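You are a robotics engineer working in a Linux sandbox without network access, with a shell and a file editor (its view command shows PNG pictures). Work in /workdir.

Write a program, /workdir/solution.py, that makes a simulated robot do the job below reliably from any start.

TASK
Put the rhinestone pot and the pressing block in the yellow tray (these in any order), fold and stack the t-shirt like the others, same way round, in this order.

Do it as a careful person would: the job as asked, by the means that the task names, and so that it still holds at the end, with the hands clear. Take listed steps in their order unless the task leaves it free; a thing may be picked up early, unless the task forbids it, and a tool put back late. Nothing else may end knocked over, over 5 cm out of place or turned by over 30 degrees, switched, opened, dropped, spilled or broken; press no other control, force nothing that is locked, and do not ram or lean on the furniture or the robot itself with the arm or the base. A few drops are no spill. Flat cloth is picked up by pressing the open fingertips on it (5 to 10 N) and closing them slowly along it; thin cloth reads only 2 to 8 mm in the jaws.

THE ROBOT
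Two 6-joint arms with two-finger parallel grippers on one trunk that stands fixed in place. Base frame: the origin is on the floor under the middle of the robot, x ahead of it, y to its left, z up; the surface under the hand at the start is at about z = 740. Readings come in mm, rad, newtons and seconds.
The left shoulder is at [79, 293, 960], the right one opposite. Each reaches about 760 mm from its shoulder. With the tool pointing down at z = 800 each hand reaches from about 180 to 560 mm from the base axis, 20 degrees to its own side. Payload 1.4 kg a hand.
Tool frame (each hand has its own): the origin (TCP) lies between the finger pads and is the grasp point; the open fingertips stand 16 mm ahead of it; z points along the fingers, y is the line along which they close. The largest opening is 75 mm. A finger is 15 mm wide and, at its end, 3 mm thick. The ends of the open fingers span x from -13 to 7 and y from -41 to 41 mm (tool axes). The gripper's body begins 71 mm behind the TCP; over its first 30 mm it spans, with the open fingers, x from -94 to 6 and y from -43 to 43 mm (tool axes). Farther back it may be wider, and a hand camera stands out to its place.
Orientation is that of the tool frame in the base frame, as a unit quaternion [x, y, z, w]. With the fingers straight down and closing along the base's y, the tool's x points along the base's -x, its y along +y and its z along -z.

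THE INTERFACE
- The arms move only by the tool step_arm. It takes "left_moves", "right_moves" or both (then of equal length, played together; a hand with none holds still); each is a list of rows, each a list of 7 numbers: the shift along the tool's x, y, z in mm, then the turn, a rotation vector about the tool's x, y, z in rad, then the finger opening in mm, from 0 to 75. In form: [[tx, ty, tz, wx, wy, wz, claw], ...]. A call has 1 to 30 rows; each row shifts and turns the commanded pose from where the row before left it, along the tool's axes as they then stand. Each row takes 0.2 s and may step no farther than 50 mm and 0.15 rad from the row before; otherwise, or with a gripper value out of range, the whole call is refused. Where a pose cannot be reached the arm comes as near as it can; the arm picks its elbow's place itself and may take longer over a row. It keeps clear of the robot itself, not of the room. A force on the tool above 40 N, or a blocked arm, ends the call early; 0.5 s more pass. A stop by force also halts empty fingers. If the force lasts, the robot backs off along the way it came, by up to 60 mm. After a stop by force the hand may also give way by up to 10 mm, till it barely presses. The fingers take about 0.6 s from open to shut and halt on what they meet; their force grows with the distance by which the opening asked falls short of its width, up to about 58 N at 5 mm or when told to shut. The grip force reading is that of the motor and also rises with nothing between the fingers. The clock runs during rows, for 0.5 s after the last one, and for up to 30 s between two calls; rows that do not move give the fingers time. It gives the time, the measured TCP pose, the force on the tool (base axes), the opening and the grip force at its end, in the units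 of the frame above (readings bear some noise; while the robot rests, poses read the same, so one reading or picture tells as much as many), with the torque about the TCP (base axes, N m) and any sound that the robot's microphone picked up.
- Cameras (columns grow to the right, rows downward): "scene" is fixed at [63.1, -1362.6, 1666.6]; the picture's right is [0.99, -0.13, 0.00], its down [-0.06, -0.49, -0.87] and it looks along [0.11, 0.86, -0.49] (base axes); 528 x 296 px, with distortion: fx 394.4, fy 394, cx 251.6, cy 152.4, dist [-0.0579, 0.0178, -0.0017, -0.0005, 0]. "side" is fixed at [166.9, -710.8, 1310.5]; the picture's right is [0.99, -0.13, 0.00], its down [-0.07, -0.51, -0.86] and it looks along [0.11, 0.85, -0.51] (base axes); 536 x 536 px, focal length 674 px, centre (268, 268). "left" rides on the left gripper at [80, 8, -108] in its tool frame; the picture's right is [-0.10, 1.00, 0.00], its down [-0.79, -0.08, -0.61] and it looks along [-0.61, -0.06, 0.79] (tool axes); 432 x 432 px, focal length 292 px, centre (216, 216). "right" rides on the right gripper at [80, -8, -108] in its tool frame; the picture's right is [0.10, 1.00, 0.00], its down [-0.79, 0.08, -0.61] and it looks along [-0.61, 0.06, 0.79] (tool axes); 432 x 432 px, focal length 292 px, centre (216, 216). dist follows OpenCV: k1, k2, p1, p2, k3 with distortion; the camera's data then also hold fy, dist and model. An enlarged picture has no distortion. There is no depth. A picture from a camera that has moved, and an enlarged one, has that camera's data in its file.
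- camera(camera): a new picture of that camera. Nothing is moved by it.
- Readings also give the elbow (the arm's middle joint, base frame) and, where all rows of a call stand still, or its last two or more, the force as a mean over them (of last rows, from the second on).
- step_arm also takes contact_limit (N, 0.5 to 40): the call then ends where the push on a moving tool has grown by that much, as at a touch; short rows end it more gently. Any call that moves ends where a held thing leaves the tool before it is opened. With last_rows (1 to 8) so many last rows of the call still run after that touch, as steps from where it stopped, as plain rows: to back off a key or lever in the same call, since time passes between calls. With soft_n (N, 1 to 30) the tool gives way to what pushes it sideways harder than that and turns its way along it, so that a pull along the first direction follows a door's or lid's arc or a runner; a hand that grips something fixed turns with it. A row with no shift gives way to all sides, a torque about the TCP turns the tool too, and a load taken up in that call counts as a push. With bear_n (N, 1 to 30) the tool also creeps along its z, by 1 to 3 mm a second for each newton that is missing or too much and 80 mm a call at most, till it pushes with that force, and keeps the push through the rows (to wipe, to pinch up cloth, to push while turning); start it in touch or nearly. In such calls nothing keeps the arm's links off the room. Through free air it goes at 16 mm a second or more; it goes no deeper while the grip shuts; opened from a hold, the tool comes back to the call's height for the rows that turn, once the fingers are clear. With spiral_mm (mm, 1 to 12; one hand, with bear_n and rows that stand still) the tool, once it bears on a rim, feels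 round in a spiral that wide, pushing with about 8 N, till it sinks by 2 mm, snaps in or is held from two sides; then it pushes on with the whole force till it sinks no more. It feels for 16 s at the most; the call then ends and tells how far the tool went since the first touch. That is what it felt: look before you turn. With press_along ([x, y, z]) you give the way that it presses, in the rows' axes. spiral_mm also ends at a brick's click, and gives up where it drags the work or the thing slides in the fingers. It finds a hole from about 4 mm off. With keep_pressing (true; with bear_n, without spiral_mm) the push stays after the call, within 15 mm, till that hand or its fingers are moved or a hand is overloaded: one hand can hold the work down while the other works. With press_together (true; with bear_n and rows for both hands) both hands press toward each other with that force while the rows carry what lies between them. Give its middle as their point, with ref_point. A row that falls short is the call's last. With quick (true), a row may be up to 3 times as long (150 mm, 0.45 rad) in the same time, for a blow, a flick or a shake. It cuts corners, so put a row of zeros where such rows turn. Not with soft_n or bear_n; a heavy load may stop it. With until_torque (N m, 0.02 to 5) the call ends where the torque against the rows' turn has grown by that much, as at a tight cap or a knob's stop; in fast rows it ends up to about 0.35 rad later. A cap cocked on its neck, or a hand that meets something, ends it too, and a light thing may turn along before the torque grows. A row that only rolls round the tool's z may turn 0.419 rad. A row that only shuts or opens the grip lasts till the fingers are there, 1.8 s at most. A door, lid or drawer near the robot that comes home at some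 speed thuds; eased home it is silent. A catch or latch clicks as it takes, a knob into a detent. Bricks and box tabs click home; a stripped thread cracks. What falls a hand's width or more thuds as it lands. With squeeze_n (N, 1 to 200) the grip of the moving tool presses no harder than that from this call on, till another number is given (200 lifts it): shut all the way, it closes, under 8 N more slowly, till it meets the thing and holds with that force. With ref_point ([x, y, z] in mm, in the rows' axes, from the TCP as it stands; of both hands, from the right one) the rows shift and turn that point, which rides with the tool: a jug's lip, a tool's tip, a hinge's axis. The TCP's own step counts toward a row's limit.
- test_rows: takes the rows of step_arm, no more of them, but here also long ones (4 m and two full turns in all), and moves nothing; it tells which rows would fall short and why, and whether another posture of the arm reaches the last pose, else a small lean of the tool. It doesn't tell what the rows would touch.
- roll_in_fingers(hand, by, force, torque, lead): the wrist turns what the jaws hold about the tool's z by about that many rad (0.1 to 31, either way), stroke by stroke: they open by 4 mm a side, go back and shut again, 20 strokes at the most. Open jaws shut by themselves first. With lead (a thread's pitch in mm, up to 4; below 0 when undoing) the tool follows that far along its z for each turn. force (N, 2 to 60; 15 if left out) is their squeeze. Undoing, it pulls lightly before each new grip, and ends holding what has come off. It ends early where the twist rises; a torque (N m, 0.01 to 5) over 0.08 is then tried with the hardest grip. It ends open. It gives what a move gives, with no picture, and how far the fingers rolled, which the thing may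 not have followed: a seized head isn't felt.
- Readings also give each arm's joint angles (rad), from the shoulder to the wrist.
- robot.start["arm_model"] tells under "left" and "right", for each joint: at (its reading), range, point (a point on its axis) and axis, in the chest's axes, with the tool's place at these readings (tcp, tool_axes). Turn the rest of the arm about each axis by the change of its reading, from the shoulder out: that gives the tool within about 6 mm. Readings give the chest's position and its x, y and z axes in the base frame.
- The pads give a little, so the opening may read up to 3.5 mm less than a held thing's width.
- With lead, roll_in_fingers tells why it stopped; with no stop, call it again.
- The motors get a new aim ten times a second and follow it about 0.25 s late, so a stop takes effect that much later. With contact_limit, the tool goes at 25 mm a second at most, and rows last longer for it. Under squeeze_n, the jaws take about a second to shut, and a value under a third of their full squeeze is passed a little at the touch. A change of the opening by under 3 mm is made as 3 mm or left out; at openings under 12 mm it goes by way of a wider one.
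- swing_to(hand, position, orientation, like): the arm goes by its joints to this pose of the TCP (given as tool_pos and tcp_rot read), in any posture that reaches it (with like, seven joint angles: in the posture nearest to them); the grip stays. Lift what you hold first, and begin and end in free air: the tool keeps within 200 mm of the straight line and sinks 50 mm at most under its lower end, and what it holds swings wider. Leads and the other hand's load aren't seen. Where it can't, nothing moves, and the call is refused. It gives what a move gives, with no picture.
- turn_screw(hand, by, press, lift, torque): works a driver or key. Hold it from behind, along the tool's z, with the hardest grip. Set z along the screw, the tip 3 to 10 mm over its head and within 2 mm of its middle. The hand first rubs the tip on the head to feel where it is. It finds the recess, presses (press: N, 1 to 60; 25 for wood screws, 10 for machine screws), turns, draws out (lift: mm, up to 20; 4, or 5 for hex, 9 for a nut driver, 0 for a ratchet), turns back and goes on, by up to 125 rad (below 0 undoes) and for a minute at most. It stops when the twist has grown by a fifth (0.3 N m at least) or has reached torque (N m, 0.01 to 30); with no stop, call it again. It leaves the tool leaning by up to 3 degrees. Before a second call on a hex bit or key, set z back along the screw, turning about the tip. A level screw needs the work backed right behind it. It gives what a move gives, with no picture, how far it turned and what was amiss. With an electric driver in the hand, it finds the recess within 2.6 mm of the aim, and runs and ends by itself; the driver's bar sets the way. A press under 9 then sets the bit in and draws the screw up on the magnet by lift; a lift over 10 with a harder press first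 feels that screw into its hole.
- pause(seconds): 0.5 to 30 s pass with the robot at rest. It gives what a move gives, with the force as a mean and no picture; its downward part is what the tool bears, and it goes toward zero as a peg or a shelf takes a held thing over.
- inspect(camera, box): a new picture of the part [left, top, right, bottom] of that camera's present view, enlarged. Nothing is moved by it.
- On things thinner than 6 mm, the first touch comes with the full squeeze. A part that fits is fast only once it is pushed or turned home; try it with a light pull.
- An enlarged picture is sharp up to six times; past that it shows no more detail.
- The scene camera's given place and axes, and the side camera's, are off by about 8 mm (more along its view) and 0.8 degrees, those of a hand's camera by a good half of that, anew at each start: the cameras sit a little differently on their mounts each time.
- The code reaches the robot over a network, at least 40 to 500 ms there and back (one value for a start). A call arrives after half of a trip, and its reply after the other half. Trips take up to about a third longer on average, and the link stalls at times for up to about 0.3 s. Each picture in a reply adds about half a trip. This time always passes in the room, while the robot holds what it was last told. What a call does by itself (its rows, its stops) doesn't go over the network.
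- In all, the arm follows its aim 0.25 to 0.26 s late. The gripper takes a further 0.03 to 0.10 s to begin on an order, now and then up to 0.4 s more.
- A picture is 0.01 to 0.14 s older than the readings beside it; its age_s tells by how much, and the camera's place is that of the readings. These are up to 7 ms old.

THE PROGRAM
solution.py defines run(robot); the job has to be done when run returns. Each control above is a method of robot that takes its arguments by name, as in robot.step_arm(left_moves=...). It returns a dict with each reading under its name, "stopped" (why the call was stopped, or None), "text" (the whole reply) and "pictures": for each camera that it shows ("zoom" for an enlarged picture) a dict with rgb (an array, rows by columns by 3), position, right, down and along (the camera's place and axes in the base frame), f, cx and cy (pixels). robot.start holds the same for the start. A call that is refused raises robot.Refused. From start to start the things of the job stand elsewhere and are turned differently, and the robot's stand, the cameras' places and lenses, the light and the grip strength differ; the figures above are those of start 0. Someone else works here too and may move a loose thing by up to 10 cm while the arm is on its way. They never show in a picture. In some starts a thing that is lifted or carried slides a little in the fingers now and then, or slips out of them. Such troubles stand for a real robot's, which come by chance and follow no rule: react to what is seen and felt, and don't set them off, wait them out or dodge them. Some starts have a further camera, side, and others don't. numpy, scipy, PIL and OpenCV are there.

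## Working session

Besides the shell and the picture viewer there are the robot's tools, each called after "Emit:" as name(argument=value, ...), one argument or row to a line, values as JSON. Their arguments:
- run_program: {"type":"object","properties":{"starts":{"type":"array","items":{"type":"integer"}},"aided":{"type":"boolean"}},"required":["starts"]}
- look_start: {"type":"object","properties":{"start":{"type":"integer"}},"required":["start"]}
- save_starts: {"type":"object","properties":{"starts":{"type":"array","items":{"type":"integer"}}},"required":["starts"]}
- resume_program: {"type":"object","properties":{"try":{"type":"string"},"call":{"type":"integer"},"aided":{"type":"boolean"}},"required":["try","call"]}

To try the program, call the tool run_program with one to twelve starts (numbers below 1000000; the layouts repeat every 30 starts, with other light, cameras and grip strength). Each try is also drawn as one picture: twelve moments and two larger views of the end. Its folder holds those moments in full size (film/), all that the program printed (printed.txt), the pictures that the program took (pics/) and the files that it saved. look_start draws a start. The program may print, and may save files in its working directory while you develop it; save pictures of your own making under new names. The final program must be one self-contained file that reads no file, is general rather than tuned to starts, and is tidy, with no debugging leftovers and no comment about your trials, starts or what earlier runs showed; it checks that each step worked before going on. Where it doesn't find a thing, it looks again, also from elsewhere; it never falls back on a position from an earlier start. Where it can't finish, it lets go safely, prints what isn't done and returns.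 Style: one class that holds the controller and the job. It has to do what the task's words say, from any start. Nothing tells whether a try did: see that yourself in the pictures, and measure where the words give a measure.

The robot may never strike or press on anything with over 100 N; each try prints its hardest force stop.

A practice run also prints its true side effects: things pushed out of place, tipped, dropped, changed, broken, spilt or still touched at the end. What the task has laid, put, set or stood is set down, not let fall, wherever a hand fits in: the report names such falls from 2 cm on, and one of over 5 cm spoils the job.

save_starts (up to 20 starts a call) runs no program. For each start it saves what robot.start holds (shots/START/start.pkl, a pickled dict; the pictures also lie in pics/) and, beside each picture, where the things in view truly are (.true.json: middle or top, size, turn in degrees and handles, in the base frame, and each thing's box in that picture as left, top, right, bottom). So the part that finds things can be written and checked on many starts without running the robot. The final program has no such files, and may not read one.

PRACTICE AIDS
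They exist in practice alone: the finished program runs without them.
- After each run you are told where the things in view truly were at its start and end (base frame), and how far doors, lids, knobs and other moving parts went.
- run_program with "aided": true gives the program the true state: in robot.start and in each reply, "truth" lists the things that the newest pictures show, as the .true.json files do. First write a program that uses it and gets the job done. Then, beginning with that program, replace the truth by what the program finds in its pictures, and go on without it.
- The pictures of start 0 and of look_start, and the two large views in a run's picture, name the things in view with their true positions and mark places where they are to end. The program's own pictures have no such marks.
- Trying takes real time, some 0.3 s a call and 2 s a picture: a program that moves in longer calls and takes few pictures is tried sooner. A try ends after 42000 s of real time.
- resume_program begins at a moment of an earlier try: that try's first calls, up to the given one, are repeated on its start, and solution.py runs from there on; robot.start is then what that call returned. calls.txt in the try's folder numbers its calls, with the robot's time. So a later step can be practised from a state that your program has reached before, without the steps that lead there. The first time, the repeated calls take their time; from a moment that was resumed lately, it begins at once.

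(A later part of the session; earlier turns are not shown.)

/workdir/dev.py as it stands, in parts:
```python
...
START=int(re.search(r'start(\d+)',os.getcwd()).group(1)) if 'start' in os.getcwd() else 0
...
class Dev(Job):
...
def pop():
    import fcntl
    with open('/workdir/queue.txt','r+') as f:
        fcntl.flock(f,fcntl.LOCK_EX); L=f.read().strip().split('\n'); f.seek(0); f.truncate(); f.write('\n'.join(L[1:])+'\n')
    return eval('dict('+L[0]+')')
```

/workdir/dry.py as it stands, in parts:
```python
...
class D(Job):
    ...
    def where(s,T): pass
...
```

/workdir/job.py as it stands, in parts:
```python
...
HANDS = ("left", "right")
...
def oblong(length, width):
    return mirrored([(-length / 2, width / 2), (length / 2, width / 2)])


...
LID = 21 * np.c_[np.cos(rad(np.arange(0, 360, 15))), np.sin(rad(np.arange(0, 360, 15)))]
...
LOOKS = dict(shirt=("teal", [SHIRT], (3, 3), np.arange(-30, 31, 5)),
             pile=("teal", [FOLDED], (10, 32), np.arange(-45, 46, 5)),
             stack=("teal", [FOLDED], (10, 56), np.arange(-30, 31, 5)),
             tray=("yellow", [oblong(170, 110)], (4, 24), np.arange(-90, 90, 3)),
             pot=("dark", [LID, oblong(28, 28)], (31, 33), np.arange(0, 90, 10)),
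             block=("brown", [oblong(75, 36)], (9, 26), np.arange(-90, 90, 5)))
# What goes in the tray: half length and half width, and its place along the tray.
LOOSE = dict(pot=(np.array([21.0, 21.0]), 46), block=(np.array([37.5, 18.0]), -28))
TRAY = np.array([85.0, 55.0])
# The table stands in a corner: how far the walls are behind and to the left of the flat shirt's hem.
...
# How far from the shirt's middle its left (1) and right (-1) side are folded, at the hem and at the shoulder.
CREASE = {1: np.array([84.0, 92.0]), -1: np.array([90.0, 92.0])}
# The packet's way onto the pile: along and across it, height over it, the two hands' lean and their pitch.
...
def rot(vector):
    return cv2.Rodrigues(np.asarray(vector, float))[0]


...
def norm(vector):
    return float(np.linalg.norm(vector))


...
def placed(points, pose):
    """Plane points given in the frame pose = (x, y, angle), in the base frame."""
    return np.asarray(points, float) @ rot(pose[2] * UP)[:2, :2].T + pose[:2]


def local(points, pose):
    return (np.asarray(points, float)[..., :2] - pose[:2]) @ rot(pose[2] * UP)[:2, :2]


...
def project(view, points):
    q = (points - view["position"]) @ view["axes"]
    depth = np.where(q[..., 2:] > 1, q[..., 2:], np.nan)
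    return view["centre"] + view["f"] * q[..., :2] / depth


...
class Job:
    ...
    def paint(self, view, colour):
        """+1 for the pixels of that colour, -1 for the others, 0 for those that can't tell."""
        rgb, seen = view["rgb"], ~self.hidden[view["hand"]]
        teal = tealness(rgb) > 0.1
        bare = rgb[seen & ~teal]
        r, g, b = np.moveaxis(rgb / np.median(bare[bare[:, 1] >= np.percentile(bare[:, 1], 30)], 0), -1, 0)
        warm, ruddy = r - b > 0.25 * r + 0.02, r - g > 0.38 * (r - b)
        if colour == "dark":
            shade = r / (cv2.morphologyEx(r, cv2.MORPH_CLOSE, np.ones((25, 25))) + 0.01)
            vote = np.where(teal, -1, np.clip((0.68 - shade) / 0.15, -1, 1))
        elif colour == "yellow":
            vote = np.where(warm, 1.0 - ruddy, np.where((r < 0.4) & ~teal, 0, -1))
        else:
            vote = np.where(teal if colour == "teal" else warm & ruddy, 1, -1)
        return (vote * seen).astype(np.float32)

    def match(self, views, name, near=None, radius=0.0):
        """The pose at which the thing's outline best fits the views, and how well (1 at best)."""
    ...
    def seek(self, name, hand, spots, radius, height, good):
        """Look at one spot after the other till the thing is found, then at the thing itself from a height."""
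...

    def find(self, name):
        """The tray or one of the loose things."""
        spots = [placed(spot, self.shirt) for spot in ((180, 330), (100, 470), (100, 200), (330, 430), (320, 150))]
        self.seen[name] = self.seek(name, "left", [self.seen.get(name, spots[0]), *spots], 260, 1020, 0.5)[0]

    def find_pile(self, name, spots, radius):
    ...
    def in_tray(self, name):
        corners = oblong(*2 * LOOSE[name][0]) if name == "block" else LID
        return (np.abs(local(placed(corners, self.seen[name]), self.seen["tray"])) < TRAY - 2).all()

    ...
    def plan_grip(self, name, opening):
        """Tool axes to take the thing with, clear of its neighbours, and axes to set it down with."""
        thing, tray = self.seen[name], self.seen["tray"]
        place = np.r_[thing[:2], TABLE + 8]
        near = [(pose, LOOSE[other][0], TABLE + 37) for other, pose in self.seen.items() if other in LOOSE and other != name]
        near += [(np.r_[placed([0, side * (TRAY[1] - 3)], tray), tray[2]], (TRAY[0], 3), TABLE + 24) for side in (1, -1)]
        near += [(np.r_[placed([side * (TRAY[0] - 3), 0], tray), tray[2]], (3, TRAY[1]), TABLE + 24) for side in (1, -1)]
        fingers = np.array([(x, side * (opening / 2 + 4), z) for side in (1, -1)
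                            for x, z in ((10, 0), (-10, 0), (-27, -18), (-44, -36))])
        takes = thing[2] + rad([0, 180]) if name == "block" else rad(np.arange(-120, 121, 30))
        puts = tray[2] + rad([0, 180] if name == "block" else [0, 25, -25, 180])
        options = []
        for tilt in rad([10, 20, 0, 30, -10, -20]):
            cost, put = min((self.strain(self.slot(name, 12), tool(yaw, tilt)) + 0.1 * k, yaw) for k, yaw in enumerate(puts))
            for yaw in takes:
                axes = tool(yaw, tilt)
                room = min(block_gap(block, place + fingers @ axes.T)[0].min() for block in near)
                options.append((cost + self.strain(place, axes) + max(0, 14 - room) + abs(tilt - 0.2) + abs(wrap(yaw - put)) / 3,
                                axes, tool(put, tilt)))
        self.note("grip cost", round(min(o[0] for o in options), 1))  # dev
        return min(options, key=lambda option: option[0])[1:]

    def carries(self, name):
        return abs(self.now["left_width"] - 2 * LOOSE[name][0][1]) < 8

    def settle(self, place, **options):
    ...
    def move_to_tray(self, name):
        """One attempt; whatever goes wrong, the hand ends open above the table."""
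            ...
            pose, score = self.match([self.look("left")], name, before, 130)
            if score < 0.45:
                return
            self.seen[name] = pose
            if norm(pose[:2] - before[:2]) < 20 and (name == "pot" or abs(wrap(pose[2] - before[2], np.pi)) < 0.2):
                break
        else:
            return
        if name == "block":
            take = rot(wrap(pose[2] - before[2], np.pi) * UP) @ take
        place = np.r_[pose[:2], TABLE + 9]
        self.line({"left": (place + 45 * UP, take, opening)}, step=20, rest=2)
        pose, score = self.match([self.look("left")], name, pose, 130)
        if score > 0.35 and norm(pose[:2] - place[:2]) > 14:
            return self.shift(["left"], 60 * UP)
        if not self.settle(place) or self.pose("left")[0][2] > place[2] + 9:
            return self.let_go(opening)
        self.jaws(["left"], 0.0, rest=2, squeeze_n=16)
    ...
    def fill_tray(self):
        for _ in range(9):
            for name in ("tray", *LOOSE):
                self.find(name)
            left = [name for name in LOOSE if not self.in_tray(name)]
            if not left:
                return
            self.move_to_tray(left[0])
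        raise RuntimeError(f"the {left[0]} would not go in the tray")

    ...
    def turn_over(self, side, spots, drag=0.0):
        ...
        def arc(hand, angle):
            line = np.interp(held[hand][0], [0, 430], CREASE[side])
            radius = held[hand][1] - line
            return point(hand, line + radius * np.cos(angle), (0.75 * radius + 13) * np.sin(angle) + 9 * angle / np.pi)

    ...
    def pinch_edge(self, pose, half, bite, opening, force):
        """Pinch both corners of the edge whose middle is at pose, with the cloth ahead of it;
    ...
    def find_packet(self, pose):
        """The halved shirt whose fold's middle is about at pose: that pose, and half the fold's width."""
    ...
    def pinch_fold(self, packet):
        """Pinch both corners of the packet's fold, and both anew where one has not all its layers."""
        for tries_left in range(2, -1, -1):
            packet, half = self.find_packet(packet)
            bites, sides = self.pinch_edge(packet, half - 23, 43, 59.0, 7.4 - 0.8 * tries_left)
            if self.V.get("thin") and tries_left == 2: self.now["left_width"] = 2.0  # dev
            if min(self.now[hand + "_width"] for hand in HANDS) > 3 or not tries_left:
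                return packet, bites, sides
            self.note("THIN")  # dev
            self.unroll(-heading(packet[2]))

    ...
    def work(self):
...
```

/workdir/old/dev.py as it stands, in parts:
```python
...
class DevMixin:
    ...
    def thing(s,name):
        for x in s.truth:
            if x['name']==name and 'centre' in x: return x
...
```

```bash
cd /workdir && cat > f1.py <<'E'
import glob,pickle,sys,numpy as np,job
from job import *
np.set_printoptions(suppress=True,precision=0)
class J(Job):
    def __init__(s): s.corner=np.array([850.,520.])
    def note(s,*a): pass
j=J()
def load(f):
    v=pickle.load(open(f,'rb')); j.hidden={v['hand']:v['hidden']}; v['rgb']=cv2.GaussianBlur(v['rgb'].astype(np.float32),(0,0),0.8); return v
for tag,(poly,h) in dict(a=(oblong(9,36),(30,32)),b=(oblong(8,34),(24,36)),c=(oblong(10,38),(33,35))).items():
    LOOKS['fallen']=('dark',[poly],h,np.arange(-90,90,10))
    print(tag)
    for f in sorted(glob.glob('runs/028_start166/v*_left.pkl'))[6:]:
        v=load(f)
        if v['hidden'] is None: continue
        t=[t for t in v['truth'] if 'pot' in t['name']]
        p,s=j.match([v],'fallen',np.array([480,280,0]),260); p2,s2=j.match([v],'pot',np.array([480,280,0]),260)
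        print(f[-12:],v['position'],p[:2],round(np.degrees(p[2])),round(s,2),'pot',p2[:2],round(s2,2),t[0]['centre'] if t else '')
E
python f1.py
```

```text
a
v12_left.pkl [ 441.  281. 1015.] [546. 324.] -90 0.72 pot [530. 308.] 0.22 [349.0, 362.0, 756.0]
v13_left.pkl [ 290.  275. 1123.] [420. 222.] -90 0.64 pot [360. 360.] 0.41 [349.0, 362.0, 756.0]
v14_left.pkl [ 253.  359. 1012.] [414. 228.] 80 0.74 pot [362. 360.] 0.77 [349.0, 362.0, 756.0]
v15_left.pkl [ 289.  273. 1123.] [420. 220.] -90 0.64 pot [358. 360.] 0.39 [349.0, 362.0, 756.0]
v16_left.pkl [ 319.  203. 1010.] [646. 214.] -90 0.62 pot [420. 200.] 0.25 [349.0, 362.0, 756.0]
v17_left.pkl [230. 369. 901.] [414. 232.] 60 0.65 pot [364. 360.] 0.68 [349.0, 362.0, 756.0]
v18_left.pkl [231. 369. 855.] [346. 356.] 20 0.64 pot [360. 358.] 0.61 [349.0, 362.0, 756.0]
v20_left.pkl [ 301.  283. 1125.] [566. 278.] -90 0.79 pot [552. 294.] 0.39 [553.0, 294.0, 765.0]
v21_left.pkl [ 148.  347. 1125.] [566. 280.] -90 0.76 pot [542. 298.] 0.33 [553.0, 294.0, 765.0]
v22_left.pkl [ 386.  307. 1012.] [566. 276.] -90 0.79 pot [552. 294.] 0.35 [553.0, 294.0, 765.0]
v23_left.pkl [ 290.  273. 1124.] [568. 280.] -90 0.77 pot [550. 296.] 0.38 [553.0, 294.0, 765.0]
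v24_left.pkl [ 394.  308. 1013.] [566. 278.] -90 0.78 pot [552. 296.] 0.33 [553.0, 294.0, 765.0]
v25_left.pkl [ 212.  376. 1125.] [566. 280.] -90 0.71 pot [546. 300.] 0.4 [553.0, 294.0, 765.0]
v26_left.pkl [ 393.  308. 1016.] [566. 278.] -90 0.81 pot [552. 296.] 0.36 [553.0, 294.0, 765.0]
v27_left.pkl [ 215.  182. 1123.] [574. 284.] -90 0.75 pot [552. 294.] 0.28 [553.0, 294.0, 765.0]
v28_left.pkl [ 362.  350. 1123.] [564. 278.] -90 0.73 pot [552. 296.] 0.38 [553.0, 294.0, 765.0]
v29_left.pkl [ 395.  306. 1015.] [566. 276.] -90 0.78 pot [552. 294.] 0.36 [553.0, 294.0, 765.0]
v30_left.pkl [ 263.  156. 1126.] [570. 286.] -90 0.73 pot [550. 296.] 0.3 [553.0, 294.0, 765.0]
v31_left.pkl [ 394.  305. 1014.] [568. 276.] -90 0.84 pot [554. 294.] 0.31 [553.0, 294.0, 765.0]
b
v12_left.pkl [ 441.  281. 1015.] [546. 326.] -90 0.7 pot [530. 308.] 0.22 [349.0, 362.0, 756.0]
v13_left.pkl [ 290.  275. 1123.] [420. 222.] -90 0.63 pot [360. 360.] 0.41 [349.0, 362.0, 756.0]
v14_left.pkl [ 253.  359. 1012.] [418. 226.] 80 0.69 pot [362. 360.] 0.77 [349.0, 362.0, 756.0]
v15_left.pkl [ 289.  273. 1123.] [422. 220.] 80 0.61 pot [358. 360.] 0.39 [349.0, 362.0, 756.0]
v16_left.pkl [ 319.  203. 1010.] [640. 214.] -90 0.54 pot [420. 200.] 0.25 [349.0, 362.0, 756.0]
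v17_left.pkl [230. 369. 901.] [408. 234.] 80 0.74 pot [364. 360.] 0.68 [349.0, 362.0, 756.0]
v18_left.pkl [231. 369. 855.] [398. 242.] 70 0.59 pot [360. 358.] 0.61 [349.0, 362.0, 756.0]
v20_left.pkl [ 301.  283. 1125.] [562. 278.] -90 0.8 pot [552. 294.] 0.39 [553.0, 294.0, 765.0]
v21_left.pkl [ 148.  347. 1125.] [560. 280.] 80 0.74 pot [542. 298.] 0.33 [553.0, 294.0, 765.0]
v22_left.pkl [ 386.  307. 1012.] [560. 276.] 80 0.78 pot [552. 294.] 0.35 [553.0, 294.0, 765.0]
v23_left.pkl [ 290.  273. 1124.] [564. 280.] -90 0.78 pot [550. 296.] 0.38 [553.0, 294.0, 765.0]
v24_left.pkl [ 394.  308. 1013.] [560. 278.] 80 0.79 pot [552. 296.] 0.33 [553.0, 294.0, 765.0]
v25_left.pkl [ 212.  376. 1125.] [560. 280.] 80 0.66 pot [546. 300.] 0.4 [553.0, 294.0, 765.0]
v26_left.pkl [ 393.  308. 1016.] [560. 278.] 80 0.8 pot [552. 296.] 0.36 [553.0, 294.0, 765.0]
v27_left.pkl [ 215.  182. 1123.] [568. 282.] -80 0.79 pot [552. 294.] 0.28 [553.0, 294.0, 765.0]
v28_left.pkl [ 362.  350. 1123.] [560. 276.] 80 0.72 pot [552. 296.] 0.38 [553.0, 294.0, 765.0]
v29_left.pkl [ 395.  306. 1015.] [560. 276.] 80 0.79 pot [552. 294.] 0.36 [553.0, 294.0, 765.0]
v30_left.pkl [ 263.  156. 1126.] [564. 284.] -80 0.76 pot [550. 296.] 0.3 [553.0, 294.0, 765.0]
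v31_left.pkl [ 394.  305. 1014.] [562. 276.] 80 0.81 pot [554. 294.] 0.31 [553.0, 294.0, 765.0]
c
v12_left.pkl [ 441.  281. 1015.] [546. 324.] -90 0.73 pot [530. 308.] 0.22 [349.0, 362.0, 756.0]
v13_left.pkl [ 290.  275. 1123.] [420. 222.] -90 0.61 pot [360. 360.] 0.41 [349.0, 362.0, 756.0]
v14_left.pkl [ 253.  359. 1012.] [414. 230.] 80 0.69 pot [362. 360.] 0.77 [349.0, 362.0, 756.0]
v15_left.pkl [ 289.  273. 1123.] [642. 220.] -90 0.6 pot [358. 360.] 0.39 [349.0, 362.0, 756.0]
v16_left.pkl [ 319.  203. 1010.] [640. 214.] -90 0.57 pot [420. 200.] 0.25 [349.0, 362.0, 756.0]
v17_left.pkl [230. 369. 901.] [400. 238.] 70 0.7 pot [364. 360.] 0.68 [349.0, 362.0, 756.0]
v18_left.pkl [231. 369. 855.] [342. 352.] 30 0.59 pot [360. 358.] 0.61 [349.0, 362.0, 756.0]
v20_left.pkl [ 301.  283. 1125.] [562. 276.] -90 0.69 pot [552. 294.] 0.39 [553.0, 294.0, 765.0]
v21_left.pkl [ 148.  347. 1125.] [560. 280.] -90 0.66 pot [542. 298.] 0.33 [553.0, 294.0, 765.0]
v22_left.pkl [ 386.  307. 1012.] [562. 276.] -90 0.7 pot [552. 294.] 0.35 [553.0, 294.0, 765.0]
v23_left.pkl [ 290.  273. 1124.] [562. 280.] -90 0.68 pot [550. 296.] 0.38 [553.0, 294.0, 765.0]
v24_left.pkl [ 394.  308. 1013.] [560. 278.] -90 0.69 pot [552. 296.] 0.33 [553.0, 294.0, 765.0]
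v25_left.pkl [ 212.  376. 1125.] [412. 226.] -90 0.66 pot [546. 300.] 0.4 [553.0, 294.0, 765.0]
v26_left.pkl [ 393.  308. 1016.] [562. 278.] -90 0.7 pot [552. 296.] 0.36 [553.0, 294.0, 765.0]
v27_left.pkl [ 215.  182. 1123.] [570. 282.] -80 0.7 pot [552. 294.] 0.28 [553.0, 294.0, 765.0]
v28_left.pkl [ 362.  350. 1123.] [530. 222.] -90 0.67 pot [552. 296.] 0.38 [553.0, 294.0, 765.0]
v29_left.pkl [ 395.  306. 1015.] [562. 276.] -90 0.69 pot [552. 294.] 0.36 [553.0, 294.0, 765.0]
v30_left.pkl [ 263.  156. 1126.] [566. 284.] -80 0.7 pot [550. 296.] 0.3 [553.0, 294.0, 765.0]
v31_left.pkl [ 394.  305. 1014.] [562. 276.] -90 0.71 pot [554. 294.] 0.31 [553.0, 294.0, 765.0]
```

```bash
cd /workdir && cp job.py old/job_028.py && python - <<'E'
s=open('job.py').read()
def rep(a,b,n=1):
    global s
    assert s.count(a)==n,(a,s.count(a))
    s=s.replace(a,b)
rep('''             block=("brown", [oblong(75, 36)], (9, 26), np.arange(-90, 90, 5)))
# What goes in the tray: half length and half width, and its place along the tray.
LOOSE = dict(pot=(np.array([21.0, 21.0]), 46), block=(np.array([37.5, 18.0]), -28))
''','''             lid=("black", [oblong(8, 34)], (24, 36), np.arange(-90, 90, 10)),
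             block=("brown", [oblong(75, 36)], (9, 26), np.arange(-90, 90, 5)))
# What goes in the tray: half length and half width, and its place along the tray.
# A pot that has fallen on its side is found and taken by its lid.
LOOSE = dict(pot=(np.array([21.0, 21.0]), 46), lid=(np.array([4.0, 20.0]), 46), block=(np.array([37.5, 18.0]), -28))
''')
rep('''        elif colour == "yellow":
''','''        elif colour == "black":
            vote = np.where(teal | warm & ~ruddy, -1, np.clip((0.36 - r) / 0.08, -1, 1))
        elif colour == "yellow":
''')
rep('''    def find(self, name):
        """The tray or one of the loose things."""
        spots = [placed(spot, self.shirt) for spot in ((180, 330), (100, 470), (100, 200), (330, 430), (320, 150))]
        self.seen[name] = self.seek(name, "left", [self.seen.get(name, spots[0]), *spots], 260, 1020, 0.5)[0]
''','''    def find(self, *names):
        """Find the tray or a loose thing by the first of its looks that fits; returns that one's name."""
        spots = [placed(spot, self.shirt) for spot in ((180, 330), (100, 470), (100, 200), (330, 430), (320, 150))]
        for name in names:
            with suppress(RuntimeError):
                self.seen[name] = self.seek(name, "left", [self.seen.pop(name, spots[0]), *spots], 260, 1020, 0.5)[0]
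                return name
        raise RuntimeError(f"the {names[0]} was not found")
''')
rep('''corners = oblong(*2 * LOOSE[name][0]) if name == "block" else LID''','''corners = LID if name == "pot" else oblong(*2 * LOOSE[name][0])''')
rep('''        takes = thing[2] + rad([0, 180]) if name == "block" else rad(np.arange(-120, 121, 30))
        puts = tray[2] + rad([0, 180] if name == "block" else [0, 25, -25, 180])
''','''        takes = rad(np.arange(-120, 121, 30)) if name == "pot" else thing[2] + rad([0, 180])
        puts = tray[2] + rad([0, 25, -25, 180] if name == "pot" else [0, 180])
''')
rep('''        return abs(self.now["left_width"] - 2 * LOOSE[name][0][1]) < 8
''','''        return -16 < self.now["left_width"] - 2 * LOOSE[name][0][1] < 8
''')
rep('''        if name == "block":
            take = rot(''','''        if name != "pot":
            take = rot(''')
rep('''            for name in ("tray", *LOOSE):
                self.find(name)
            left = [name for name in LOOSE if not self.in_tray(name)]
''','''            self.find("tray")
            left = [name for name in (self.find("pot", "lid"), self.find("block")) if not self.in_tray(name)]
''')
# the fold pinch
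rep('''        for tries_left in range(2, -1, -1):
            packet, half = self.find_packet(packet)
            bites, sides = self.pinch_edge(packet, half - 23, 43, 59.0, 7.4 - 0.8 * tries_left)
            if self.V.get("thin") and tries_left == 2: self.now["left_width"] = 2.0  # dev
            if min(self.now[hand + "_width"] for hand in HANDS) > 3 or not tries_left:
''','''        for deeper in (0, 8, 15):
            packet, half = self.find_packet(packet)
            bites, sides = self.pinch_edge(packet, half - 24 - deeper / 2, 44 + deeper, 60.0 + deeper, 5.6 + deeper / 12)
            if self.V.get("thin") and not deeper: self.now["left_width"] = 2.0  # dev
            if min(self.now[hand + "_width"] for hand in HANDS) > 3.1 or deeper == 15:
''')
rep("and both anew where one has not all its layers.","and both anew and deeper where one has not all its layers.")
rep("line = np.interp(held[hand][0], [0, 430], CREASE[side])","line = np.interp(held[hand][0], [0, 430], CREASE[side] + [0, 0.09 * max(0, drag)])")
rep("{1: np.array([84.0, 92.0]), -1: np.array([90.0, 92.0])}","{1: np.array([85.0, 87.0]), -1: np.array([90.0, 90.0])}")
open('job.py','w').write(s)
E
cat > f1.py <<'E'
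import glob,pickle,sys,numpy as np,job
from job import *
np.set_printoptions(suppress=True,precision=0)
class J(Job):
    def __init__(s): s.corner=np.array([850.,520.])
    def note(s,*a): pass
j=J()
def load(f):
    v=pickle.load(open(f,'rb')); j.hidden={v['hand']:v['hidden']}; v['rgb']=cv2.GaussianBlur(v['rgb'].astype(np.float32),(0,0),0.8); return v
if sys.argv[1]=='one':
  for f in sorted(glob.glob(f'runs/{sys.argv[2]}/v*_left.pkl'))[6:]:
        v=load(f)
        if v['hidden'] is None: continue
        t=[t for t in v['truth'] if 'pot' in t['name']]
        p,s=j.match([v],'lid',np.array([480,280,0]),260); p2,s2=j.match([v],'pot',np.array([480,280,0]),260)
        print(f[-12:],v['position'],p[:2],round(np.degrees(p[2])),round(s,2),'pot',p2[:2],round(s2,2),t[0]['centre'] if t else '')
else:
  for d in sorted(glob.glob(f'runs/{sys.argv[2]}*')):
    out=[]
    for f in sorted(glob.glob(d+'/v*_left.pkl'))[6:24]:
        v=load(f); t=[t for t in v['truth'] if 'pot' in t['name']]
        if v['hidden'] is None or not t or v['position'][2]<980: continue
        j.corner=np.array([780.,430.])
        c=project(v,np.array(t[0]['centre'])+[8,0,5]); 
        if np.isfinite(c).all():
            m=j.hidden['left'].astype(np.uint8).copy(); cv2.circle(m,tuple(map(int,c)),int(45*292/norm(v['position']-t[0]['centre'])),1,-1); j.hidden={'left':m>0}
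        p,s=j.match([v],'lid',np.array([480,280,0]),260); out.append((round(s,2),f[-12:-9],p[:2].tolist()))
    print(d,sorted(out)[-2:])
E
python f1.py one 028_start166; python f1.py all 028
```

```text
v12_left.pkl [ 441.  281. 1015.] [548. 326.] -90 0.6 pot [530. 308.] 0.22 [349.0, 362.0, 756.0]
v13_left.pkl [ 290.  275. 1123.] [600. 370.] -40 0.27 pot [360. 360.] 0.41 [349.0, 362.0, 756.0]
v14_left.pkl [ 253.  359. 1012.] [286. 428.] -30 0.52 pot [362. 360.] 0.77 [349.0, 362.0, 756.0]
v15_left.pkl [ 289.  273. 1123.] [600. 364.] -40 0.26 pot [358. 360.] 0.39 [349.0, 362.0, 756.0]
v16_left.pkl [ 319.  203. 1010.] [492. 248.] -60 0.28 pot [420. 200.] 0.25 [349.0, 362.0, 756.0]
v17_left.pkl [230. 369. 901.] [434. 518.] -90 0.43 pot [364. 360.] 0.68 [349.0, 362.0, 756.0]
v18_left.pkl [231. 369. 855.] [442. 506.] -90 0.5 pot [360. 358.] 0.61 [349.0, 362.0, 756.0]
v20_left.pkl [ 301.  283. 1125.] [562. 276.] 80 0.27 pot [552. 294.] 0.39 [553.0, 294.0, 765.0]
v21_left.pkl [ 148.  347. 1125.] [262. 390.] -90 0.27 pot [542. 298.] 0.33 [553.0, 294.0, 765.0]
v22_left.pkl [ 386.  307. 1012.] [536. 326.] -90 0.6 pot [552. 294.] 0.35 [553.0, 294.0, 765.0]
v23_left.pkl [ 290.  273. 1124.] [606. 368.] -40 0.27 pot [550. 296.] 0.38 [553.0, 294.0, 765.0]
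v24_left.pkl [ 394.  308. 1013.] [540. 328.] -90 0.65 pot [552. 296.] 0.33 [553.0, 294.0, 765.0]
v25_left.pkl [ 212.  376. 1125.] [540. 242.] 30 0.26 pot [546. 300.] 0.4 [553.0, 294.0, 765.0]
v26_left.pkl [ 393.  308. 1016.] [538. 326.] -90 0.62 pot [552. 296.] 0.36 [553.0, 294.0, 765.0]
v27_left.pkl [ 215.  182. 1123.] [564. 282.] -80 0.42 pot [552. 294.] 0.28 [553.0, 294.0, 765.0]
v28_left.pkl [ 362.  350. 1123.] [466. 282.] 0 0.21 pot [552. 296.] 0.38 [553.0, 294.0, 765.0]
v29_left.pkl [ 395.  306. 1015.] [540. 326.] -80 0.67 pot [552. 294.] 0.36 [553.0, 294.0, 765.0]
v30_left.pkl [ 263.  156. 1126.] [564. 284.] -80 0.47 pot [550. 296.] 0.3 [553.0, 294.0, 765.0]
v31_left.pkl [ 394.  305. 1014.] [540. 326.] -90 0.67 pot [554. 294.] 0.31 [553.0, 294.0, 765.0]
runs/028_start161 [(0.49, 'v24', [258.0, 402.0]), (0.55, 'v15', [278.0, 384.0])]
runs/028_start162 [(0.46, 'v21', [694.0, 426.0]), (0.5, 'v26', [286.0, 384.0])]
runs/028_start163 [(0.32, 'v33', [548.0, 324.0]), (0.52, 'v14', [240.0, 380.0])]
runs/028_start164 [(0.45, 'v12', [494.0, 284.0]), (0.49, 'v24', [544.0, 284.0])]
runs/028_start165 [(0.57, 'v22', [282.0, 262.0]), (0.73, 'v16', [340.0, 162.0])]
runs/028_start166 [(0.49, 'v14', [276.0, 422.0]), (0.6, 'v12', [548.0, 326.0])]
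runs/028_start167 [(0.53, 'v15', [280.0, 172.0]), (0.54, 'v24', [270.0, 308.0])]
runs/028_start168 [(0.29, 'v32', [662.0, 266.0]), (0.57, 'v13', [272.0, 392.0])]
runs/028_start169 [(0.57, 'v32', [466.0, 340.0]), (0.65, 'v16', [286.0, 258.0])]
runs/028_start170 [(0.43, 'v22', [484.0, 428.0]), (0.45, 'v30', [502.0, 428.0])]
runs/028_start175 [(0.61, 'v14', [644.0, 424.0]), (0.71, 'v15', [344.0, 284.0])]
runs/028_start178 [(0.3, 'v16', [526.0, 128.0]), (0.31, 'v22', [442.0, 428.0])]
```

```bash
cd /workdir && python - <<'E'
s=open('job.py').read()
def rep(a,b,n=1):
    global s
    assert s.count(a)==n,(a,s.count(a))
    s=s.replace(a,b)
rep('''lid=("black", [oblong(8, 34)], (24, 36), np.arange(-90, 90, 10)),''','''fallen=("pale", [oblong(23, 34)], (30, 38), np.arange(-90, 90, 10)),''')
rep('''# A pot that has fallen on its side is found and taken by its lid.
LOOSE = dict(pot=(np.array([21.0, 21.0]), 46), lid=(np.array([4.0, 20.0]), 46), block''','''# "fallen" is the pot, should it come to lie on its side in the tray.
LOOSE = dict(pot=(np.array([21.0, 21.0]), 46), fallen=(np.array([8.0, 20.0]), 52), block''')
rep('''        elif colour == "black":
            vote = np.where(teal | warm & ~ruddy, -1, np.clip((0.36 - r) / 0.08, -1, 1))
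''','''        elif colour == "pale":
            vote = np.where(warm | teal | (r < 0.45), -1, 1)
''')
rep('''            left = [name for name in (self.find("pot", "lid"), self.find("block")) if not self.in_tray(name)]
            if not left:
                return
            self.move_to_tray(left[0])
        raise RuntimeError(f"the {left[0]} would not go in the tray")
''','''            pot, block = self.find("pot", "fallen"), self.find("block")
            if self.in_tray(pot) and self.in_tray(block):
                return
            leaves_room = self.in_tray(pot) and local(self.seen[pot], self.seen["tray"])[0] > 32
            self.move_to_tray(block if leaves_room else pot)
        raise RuntimeError("they would not go in")
''')
open('job.py','w').write(s)
E
sed -i "s/'lid'/'fallen'/g; s/m=j.hidden\['left'\].astype.*$/pass/" f1.py; python f1.py one 028_start166; python f1.py all 028; grep -h -A1 'held thing left' runs/0[12]*/log.txt | grep move_to | cut -c1-120
```

```text
v12_left.pkl [ 441.  281. 1015.] [602. 198.] -60 0.53 pot [530. 308.] 0.22 [349.0, 362.0, 756.0]
v13_left.pkl [ 290.  275. 1123.] [536. 124.] -90 0.51 pot [360. 360.] 0.41 [349.0, 362.0, 756.0]
v14_left.pkl [ 253.  359. 1012.] [512. 144.] -90 0.42 pot [362. 360.] 0.77 [349.0, 362.0, 756.0]
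v15_left.pkl [ 289.  273. 1123.] [534. 124.] -90 0.51 pot [358. 360.] 0.39 [349.0, 362.0, 756.0]
v16_left.pkl [ 319.  203. 1010.] [526. 118.] -90 0.51 pot [420. 200.] 0.25 [349.0, 362.0, 756.0]
v17_left.pkl [230. 369. 901.] [486. 170.] -90 0.5 pot [364. 360.] 0.68 [349.0, 362.0, 756.0]
v18_left.pkl [231. 369. 855.] [450. 198.] -90 0.58 pot [360. 358.] 0.61 [349.0, 362.0, 756.0]
v20_left.pkl [ 301.  283. 1125.] [558. 294.] -90 0.91 pot [552. 294.] 0.39 [553.0, 294.0, 765.0]
v21_left.pkl [ 148.  347. 1125.] [554. 296.] -90 0.77 pot [542. 298.] 0.33 [553.0, 294.0, 765.0]
v22_left.pkl [ 386.  307. 1012.] [558. 294.] -90 0.9 pot [552. 294.] 0.35 [553.0, 294.0, 765.0]
v23_left.pkl [ 290.  273. 1124.] [560. 298.] -90 0.89 pot [550. 296.] 0.38 [553.0, 294.0, 765.0]
v24_left.pkl [ 394.  308. 1013.] [558. 296.] -90 0.94 pot [552. 296.] 0.33 [553.0, 294.0, 765.0]
v25_left.pkl [ 212.  376. 1125.] [554. 298.] -90 0.84 pot [546. 300.] 0.4 [553.0, 294.0, 765.0]
v26_left.pkl [ 393.  308. 1016.] [558. 296.] -90 0.92 pot [552. 296.] 0.36 [553.0, 294.0, 765.0]
v27_left.pkl [ 215.  182. 1123.] [562. 298.] -90 0.78 pot [552. 294.] 0.28 [553.0, 294.0, 765.0]
v28_left.pkl [ 362.  350. 1123.] [558. 294.] -90 0.91 pot [552. 296.] 0.38 [553.0, 294.0, 765.0]
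v29_left.pkl [ 395.  306. 1015.] [558. 294.] -90 0.91 pot [552. 294.] 0.36 [553.0, 294.0, 765.0]
v30_left.pkl [ 263.  156. 1126.] [560. 300.] -90 0.75 pot [550. 296.] 0.3 [553.0, 294.0, 765.0]
v31_left.pkl [ 394.  305. 1014.] [560. 294.] -90 0.92 pot [554. 294.] 0.31 [553.0, 294.0, 765.0]
runs/028_start161 [(0.51, 'v31', [522.0, 134.0]), (0.52, 'v12', [520.0, 128.0])]
runs/028_start162 [(0.53, 'v27', [610.0, 108.0]), (0.57, 'v26', [618.0, 170.0])]
runs/028_start163 [(0.53, 'v22', [482.0, 122.0]), (0.53, 'v31', [482.0, 120.0])]
runs/028_start164 [(0.52, 'v32', [490.0, 86.0]), (0.52, 'v33', [560.0, 158.0])]
runs/028_start165 [(0.55, 'v20', [578.0, 156.0]), (0.57, 'v16', [622.0, 150.0])]
runs/028_start166 [(0.92, 'v26', [558.0, 296.0]), (0.94, 'v24', [558.0, 296.0])]
runs/028_start167 [(0.52, 'v32', [592.0, 208.0]), (0.52, 'v33', [528.0, 128.0])]
runs/028_start168 [(0.52, 'v13', [262.0, 244.0]), (0.52, 'v23', [534.0, 50.0])]
runs/028_start169 [(0.52, 'v33', [490.0, 210.0]), (0.55, 'v14', [458.0, 216.0])]
runs/028_start170 [(0.53, 'v12', [434.0, 34.0]), (0.53, 'v22', [428.0, 26.0])]
runs/028_start175 [(0.62, 'v21', [254.0, 330.0]), (0.62, 'v27', [256.0, 332.0])]
runs/028_start178 [(0.68, 'v12', [484.0, 36.0]), (0.68, 'v24', [484.0, 36.0])]
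[169s c137.3] move_to_tray l p[485 192 796] err[-75 -28   3] ypr[ 6 10  1] F[0.3 0.4 0.3] w0.0 g40.5
[126s c123.0] move_to_tray l p[257 193 793] err[ 1 -1  0] ypr[ 10 -10  -2] F[ 0   0  -0.3] w8.0 g0.2
[99s c86.6] move_to_tray l p[402 149 793] err[-124  -17   -0] ypr[29  9  5] F[-0.1 -0.1 -0.7] w0.0 g13.2
[90s c74.4] move_to_tray l p[465 331 794] err[-51  50   2] ypr[ 2 10  1] F[-0.2  0.3  0.3] w6.0 g0.0
[103s c100.3] move_to_tray l p[587 285 798] err[-55  21   3] ypr[ 0 30  0] F[ 0.6  0  -1.4] w0.0 g19.3
[86s c68.5] move_to_tray l p[448 151 790] err[-1  3 -4] ypr[ 0 30  0] F[-0.7 -0.3 -0.3] w16.7 g0.0
```

```bash
cd /workdir && python - <<'E'
s=open('job.py').read()
def rep(a,b,n=1):
    global s
    assert s.count(a)==n,(a,s.count(a))
    s=s.replace(a,b)
rep('''                self.seen[name] = self.seek(name, "left", [self.seen.pop(name, spots[0]), *spots], 260, 1020, 0.5)[0]
''','''                good = 0.72 if name == "fallen" else 0.5
                self.seen[name] = self.seek(name, "left", [self.seen.pop(name, spots[0]), *spots], 260, 1020, good)[0]
''')
open('job.py','w').write(s)
E
cat > t.py <<'E'
STARTS=[166,170,148,78,180,171,187,192,198,179,173,183]
def run(robot):
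    k=STARTS.index(START)
    Dev.V=dict(thin=k in (4,8,10))
    d=Dev(robot); d.note(Dev.V)
    try: d.work()
    except Exception: d.note(traceback.format_exc()); print('CRASH')
E
cat job.py dev.py t.py > solution.py && python -c "import solution" && grep -n -A14 'def find(self' job.py
```

```text
628:    def find(self, *names):
629-        """Find the tray or a loose thing by the first of its looks that fits; returns that one's name."""
630-        spots = [placed(spot, self.shirt) for spot in ((180, 330), (100, 470), (100, 200), (330, 430), (320, 150))]
631-        for name in names:
632-            with suppress(RuntimeError):
633-                good = 0.72 if name == "fallen" else 0.5
634-                self.seen[name] = self.seek(name, "left", [self.seen.pop(name, spots[0]), *spots], 260, 1020, good)[0]
635-                return name
636-        raise RuntimeError(f"the {names[0]} was not found")
637-
638-    def find_pile(self, name, spots, radius):
639-        """The pose of the pile, or of the stack that it is with the t-shirt on it, and its outline."""
640-        pose, views = self.seek(name, "right", spots, radius, 1130, 0.42)
641-        self.mosaic(views, pose, PILE_TOP + 10 + 20 * (name == "stack"), 200, name)  # dev
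642-        edge = self.rim(views, *(TABLE + np.array(LOOKS[name][2]) - 2))
```

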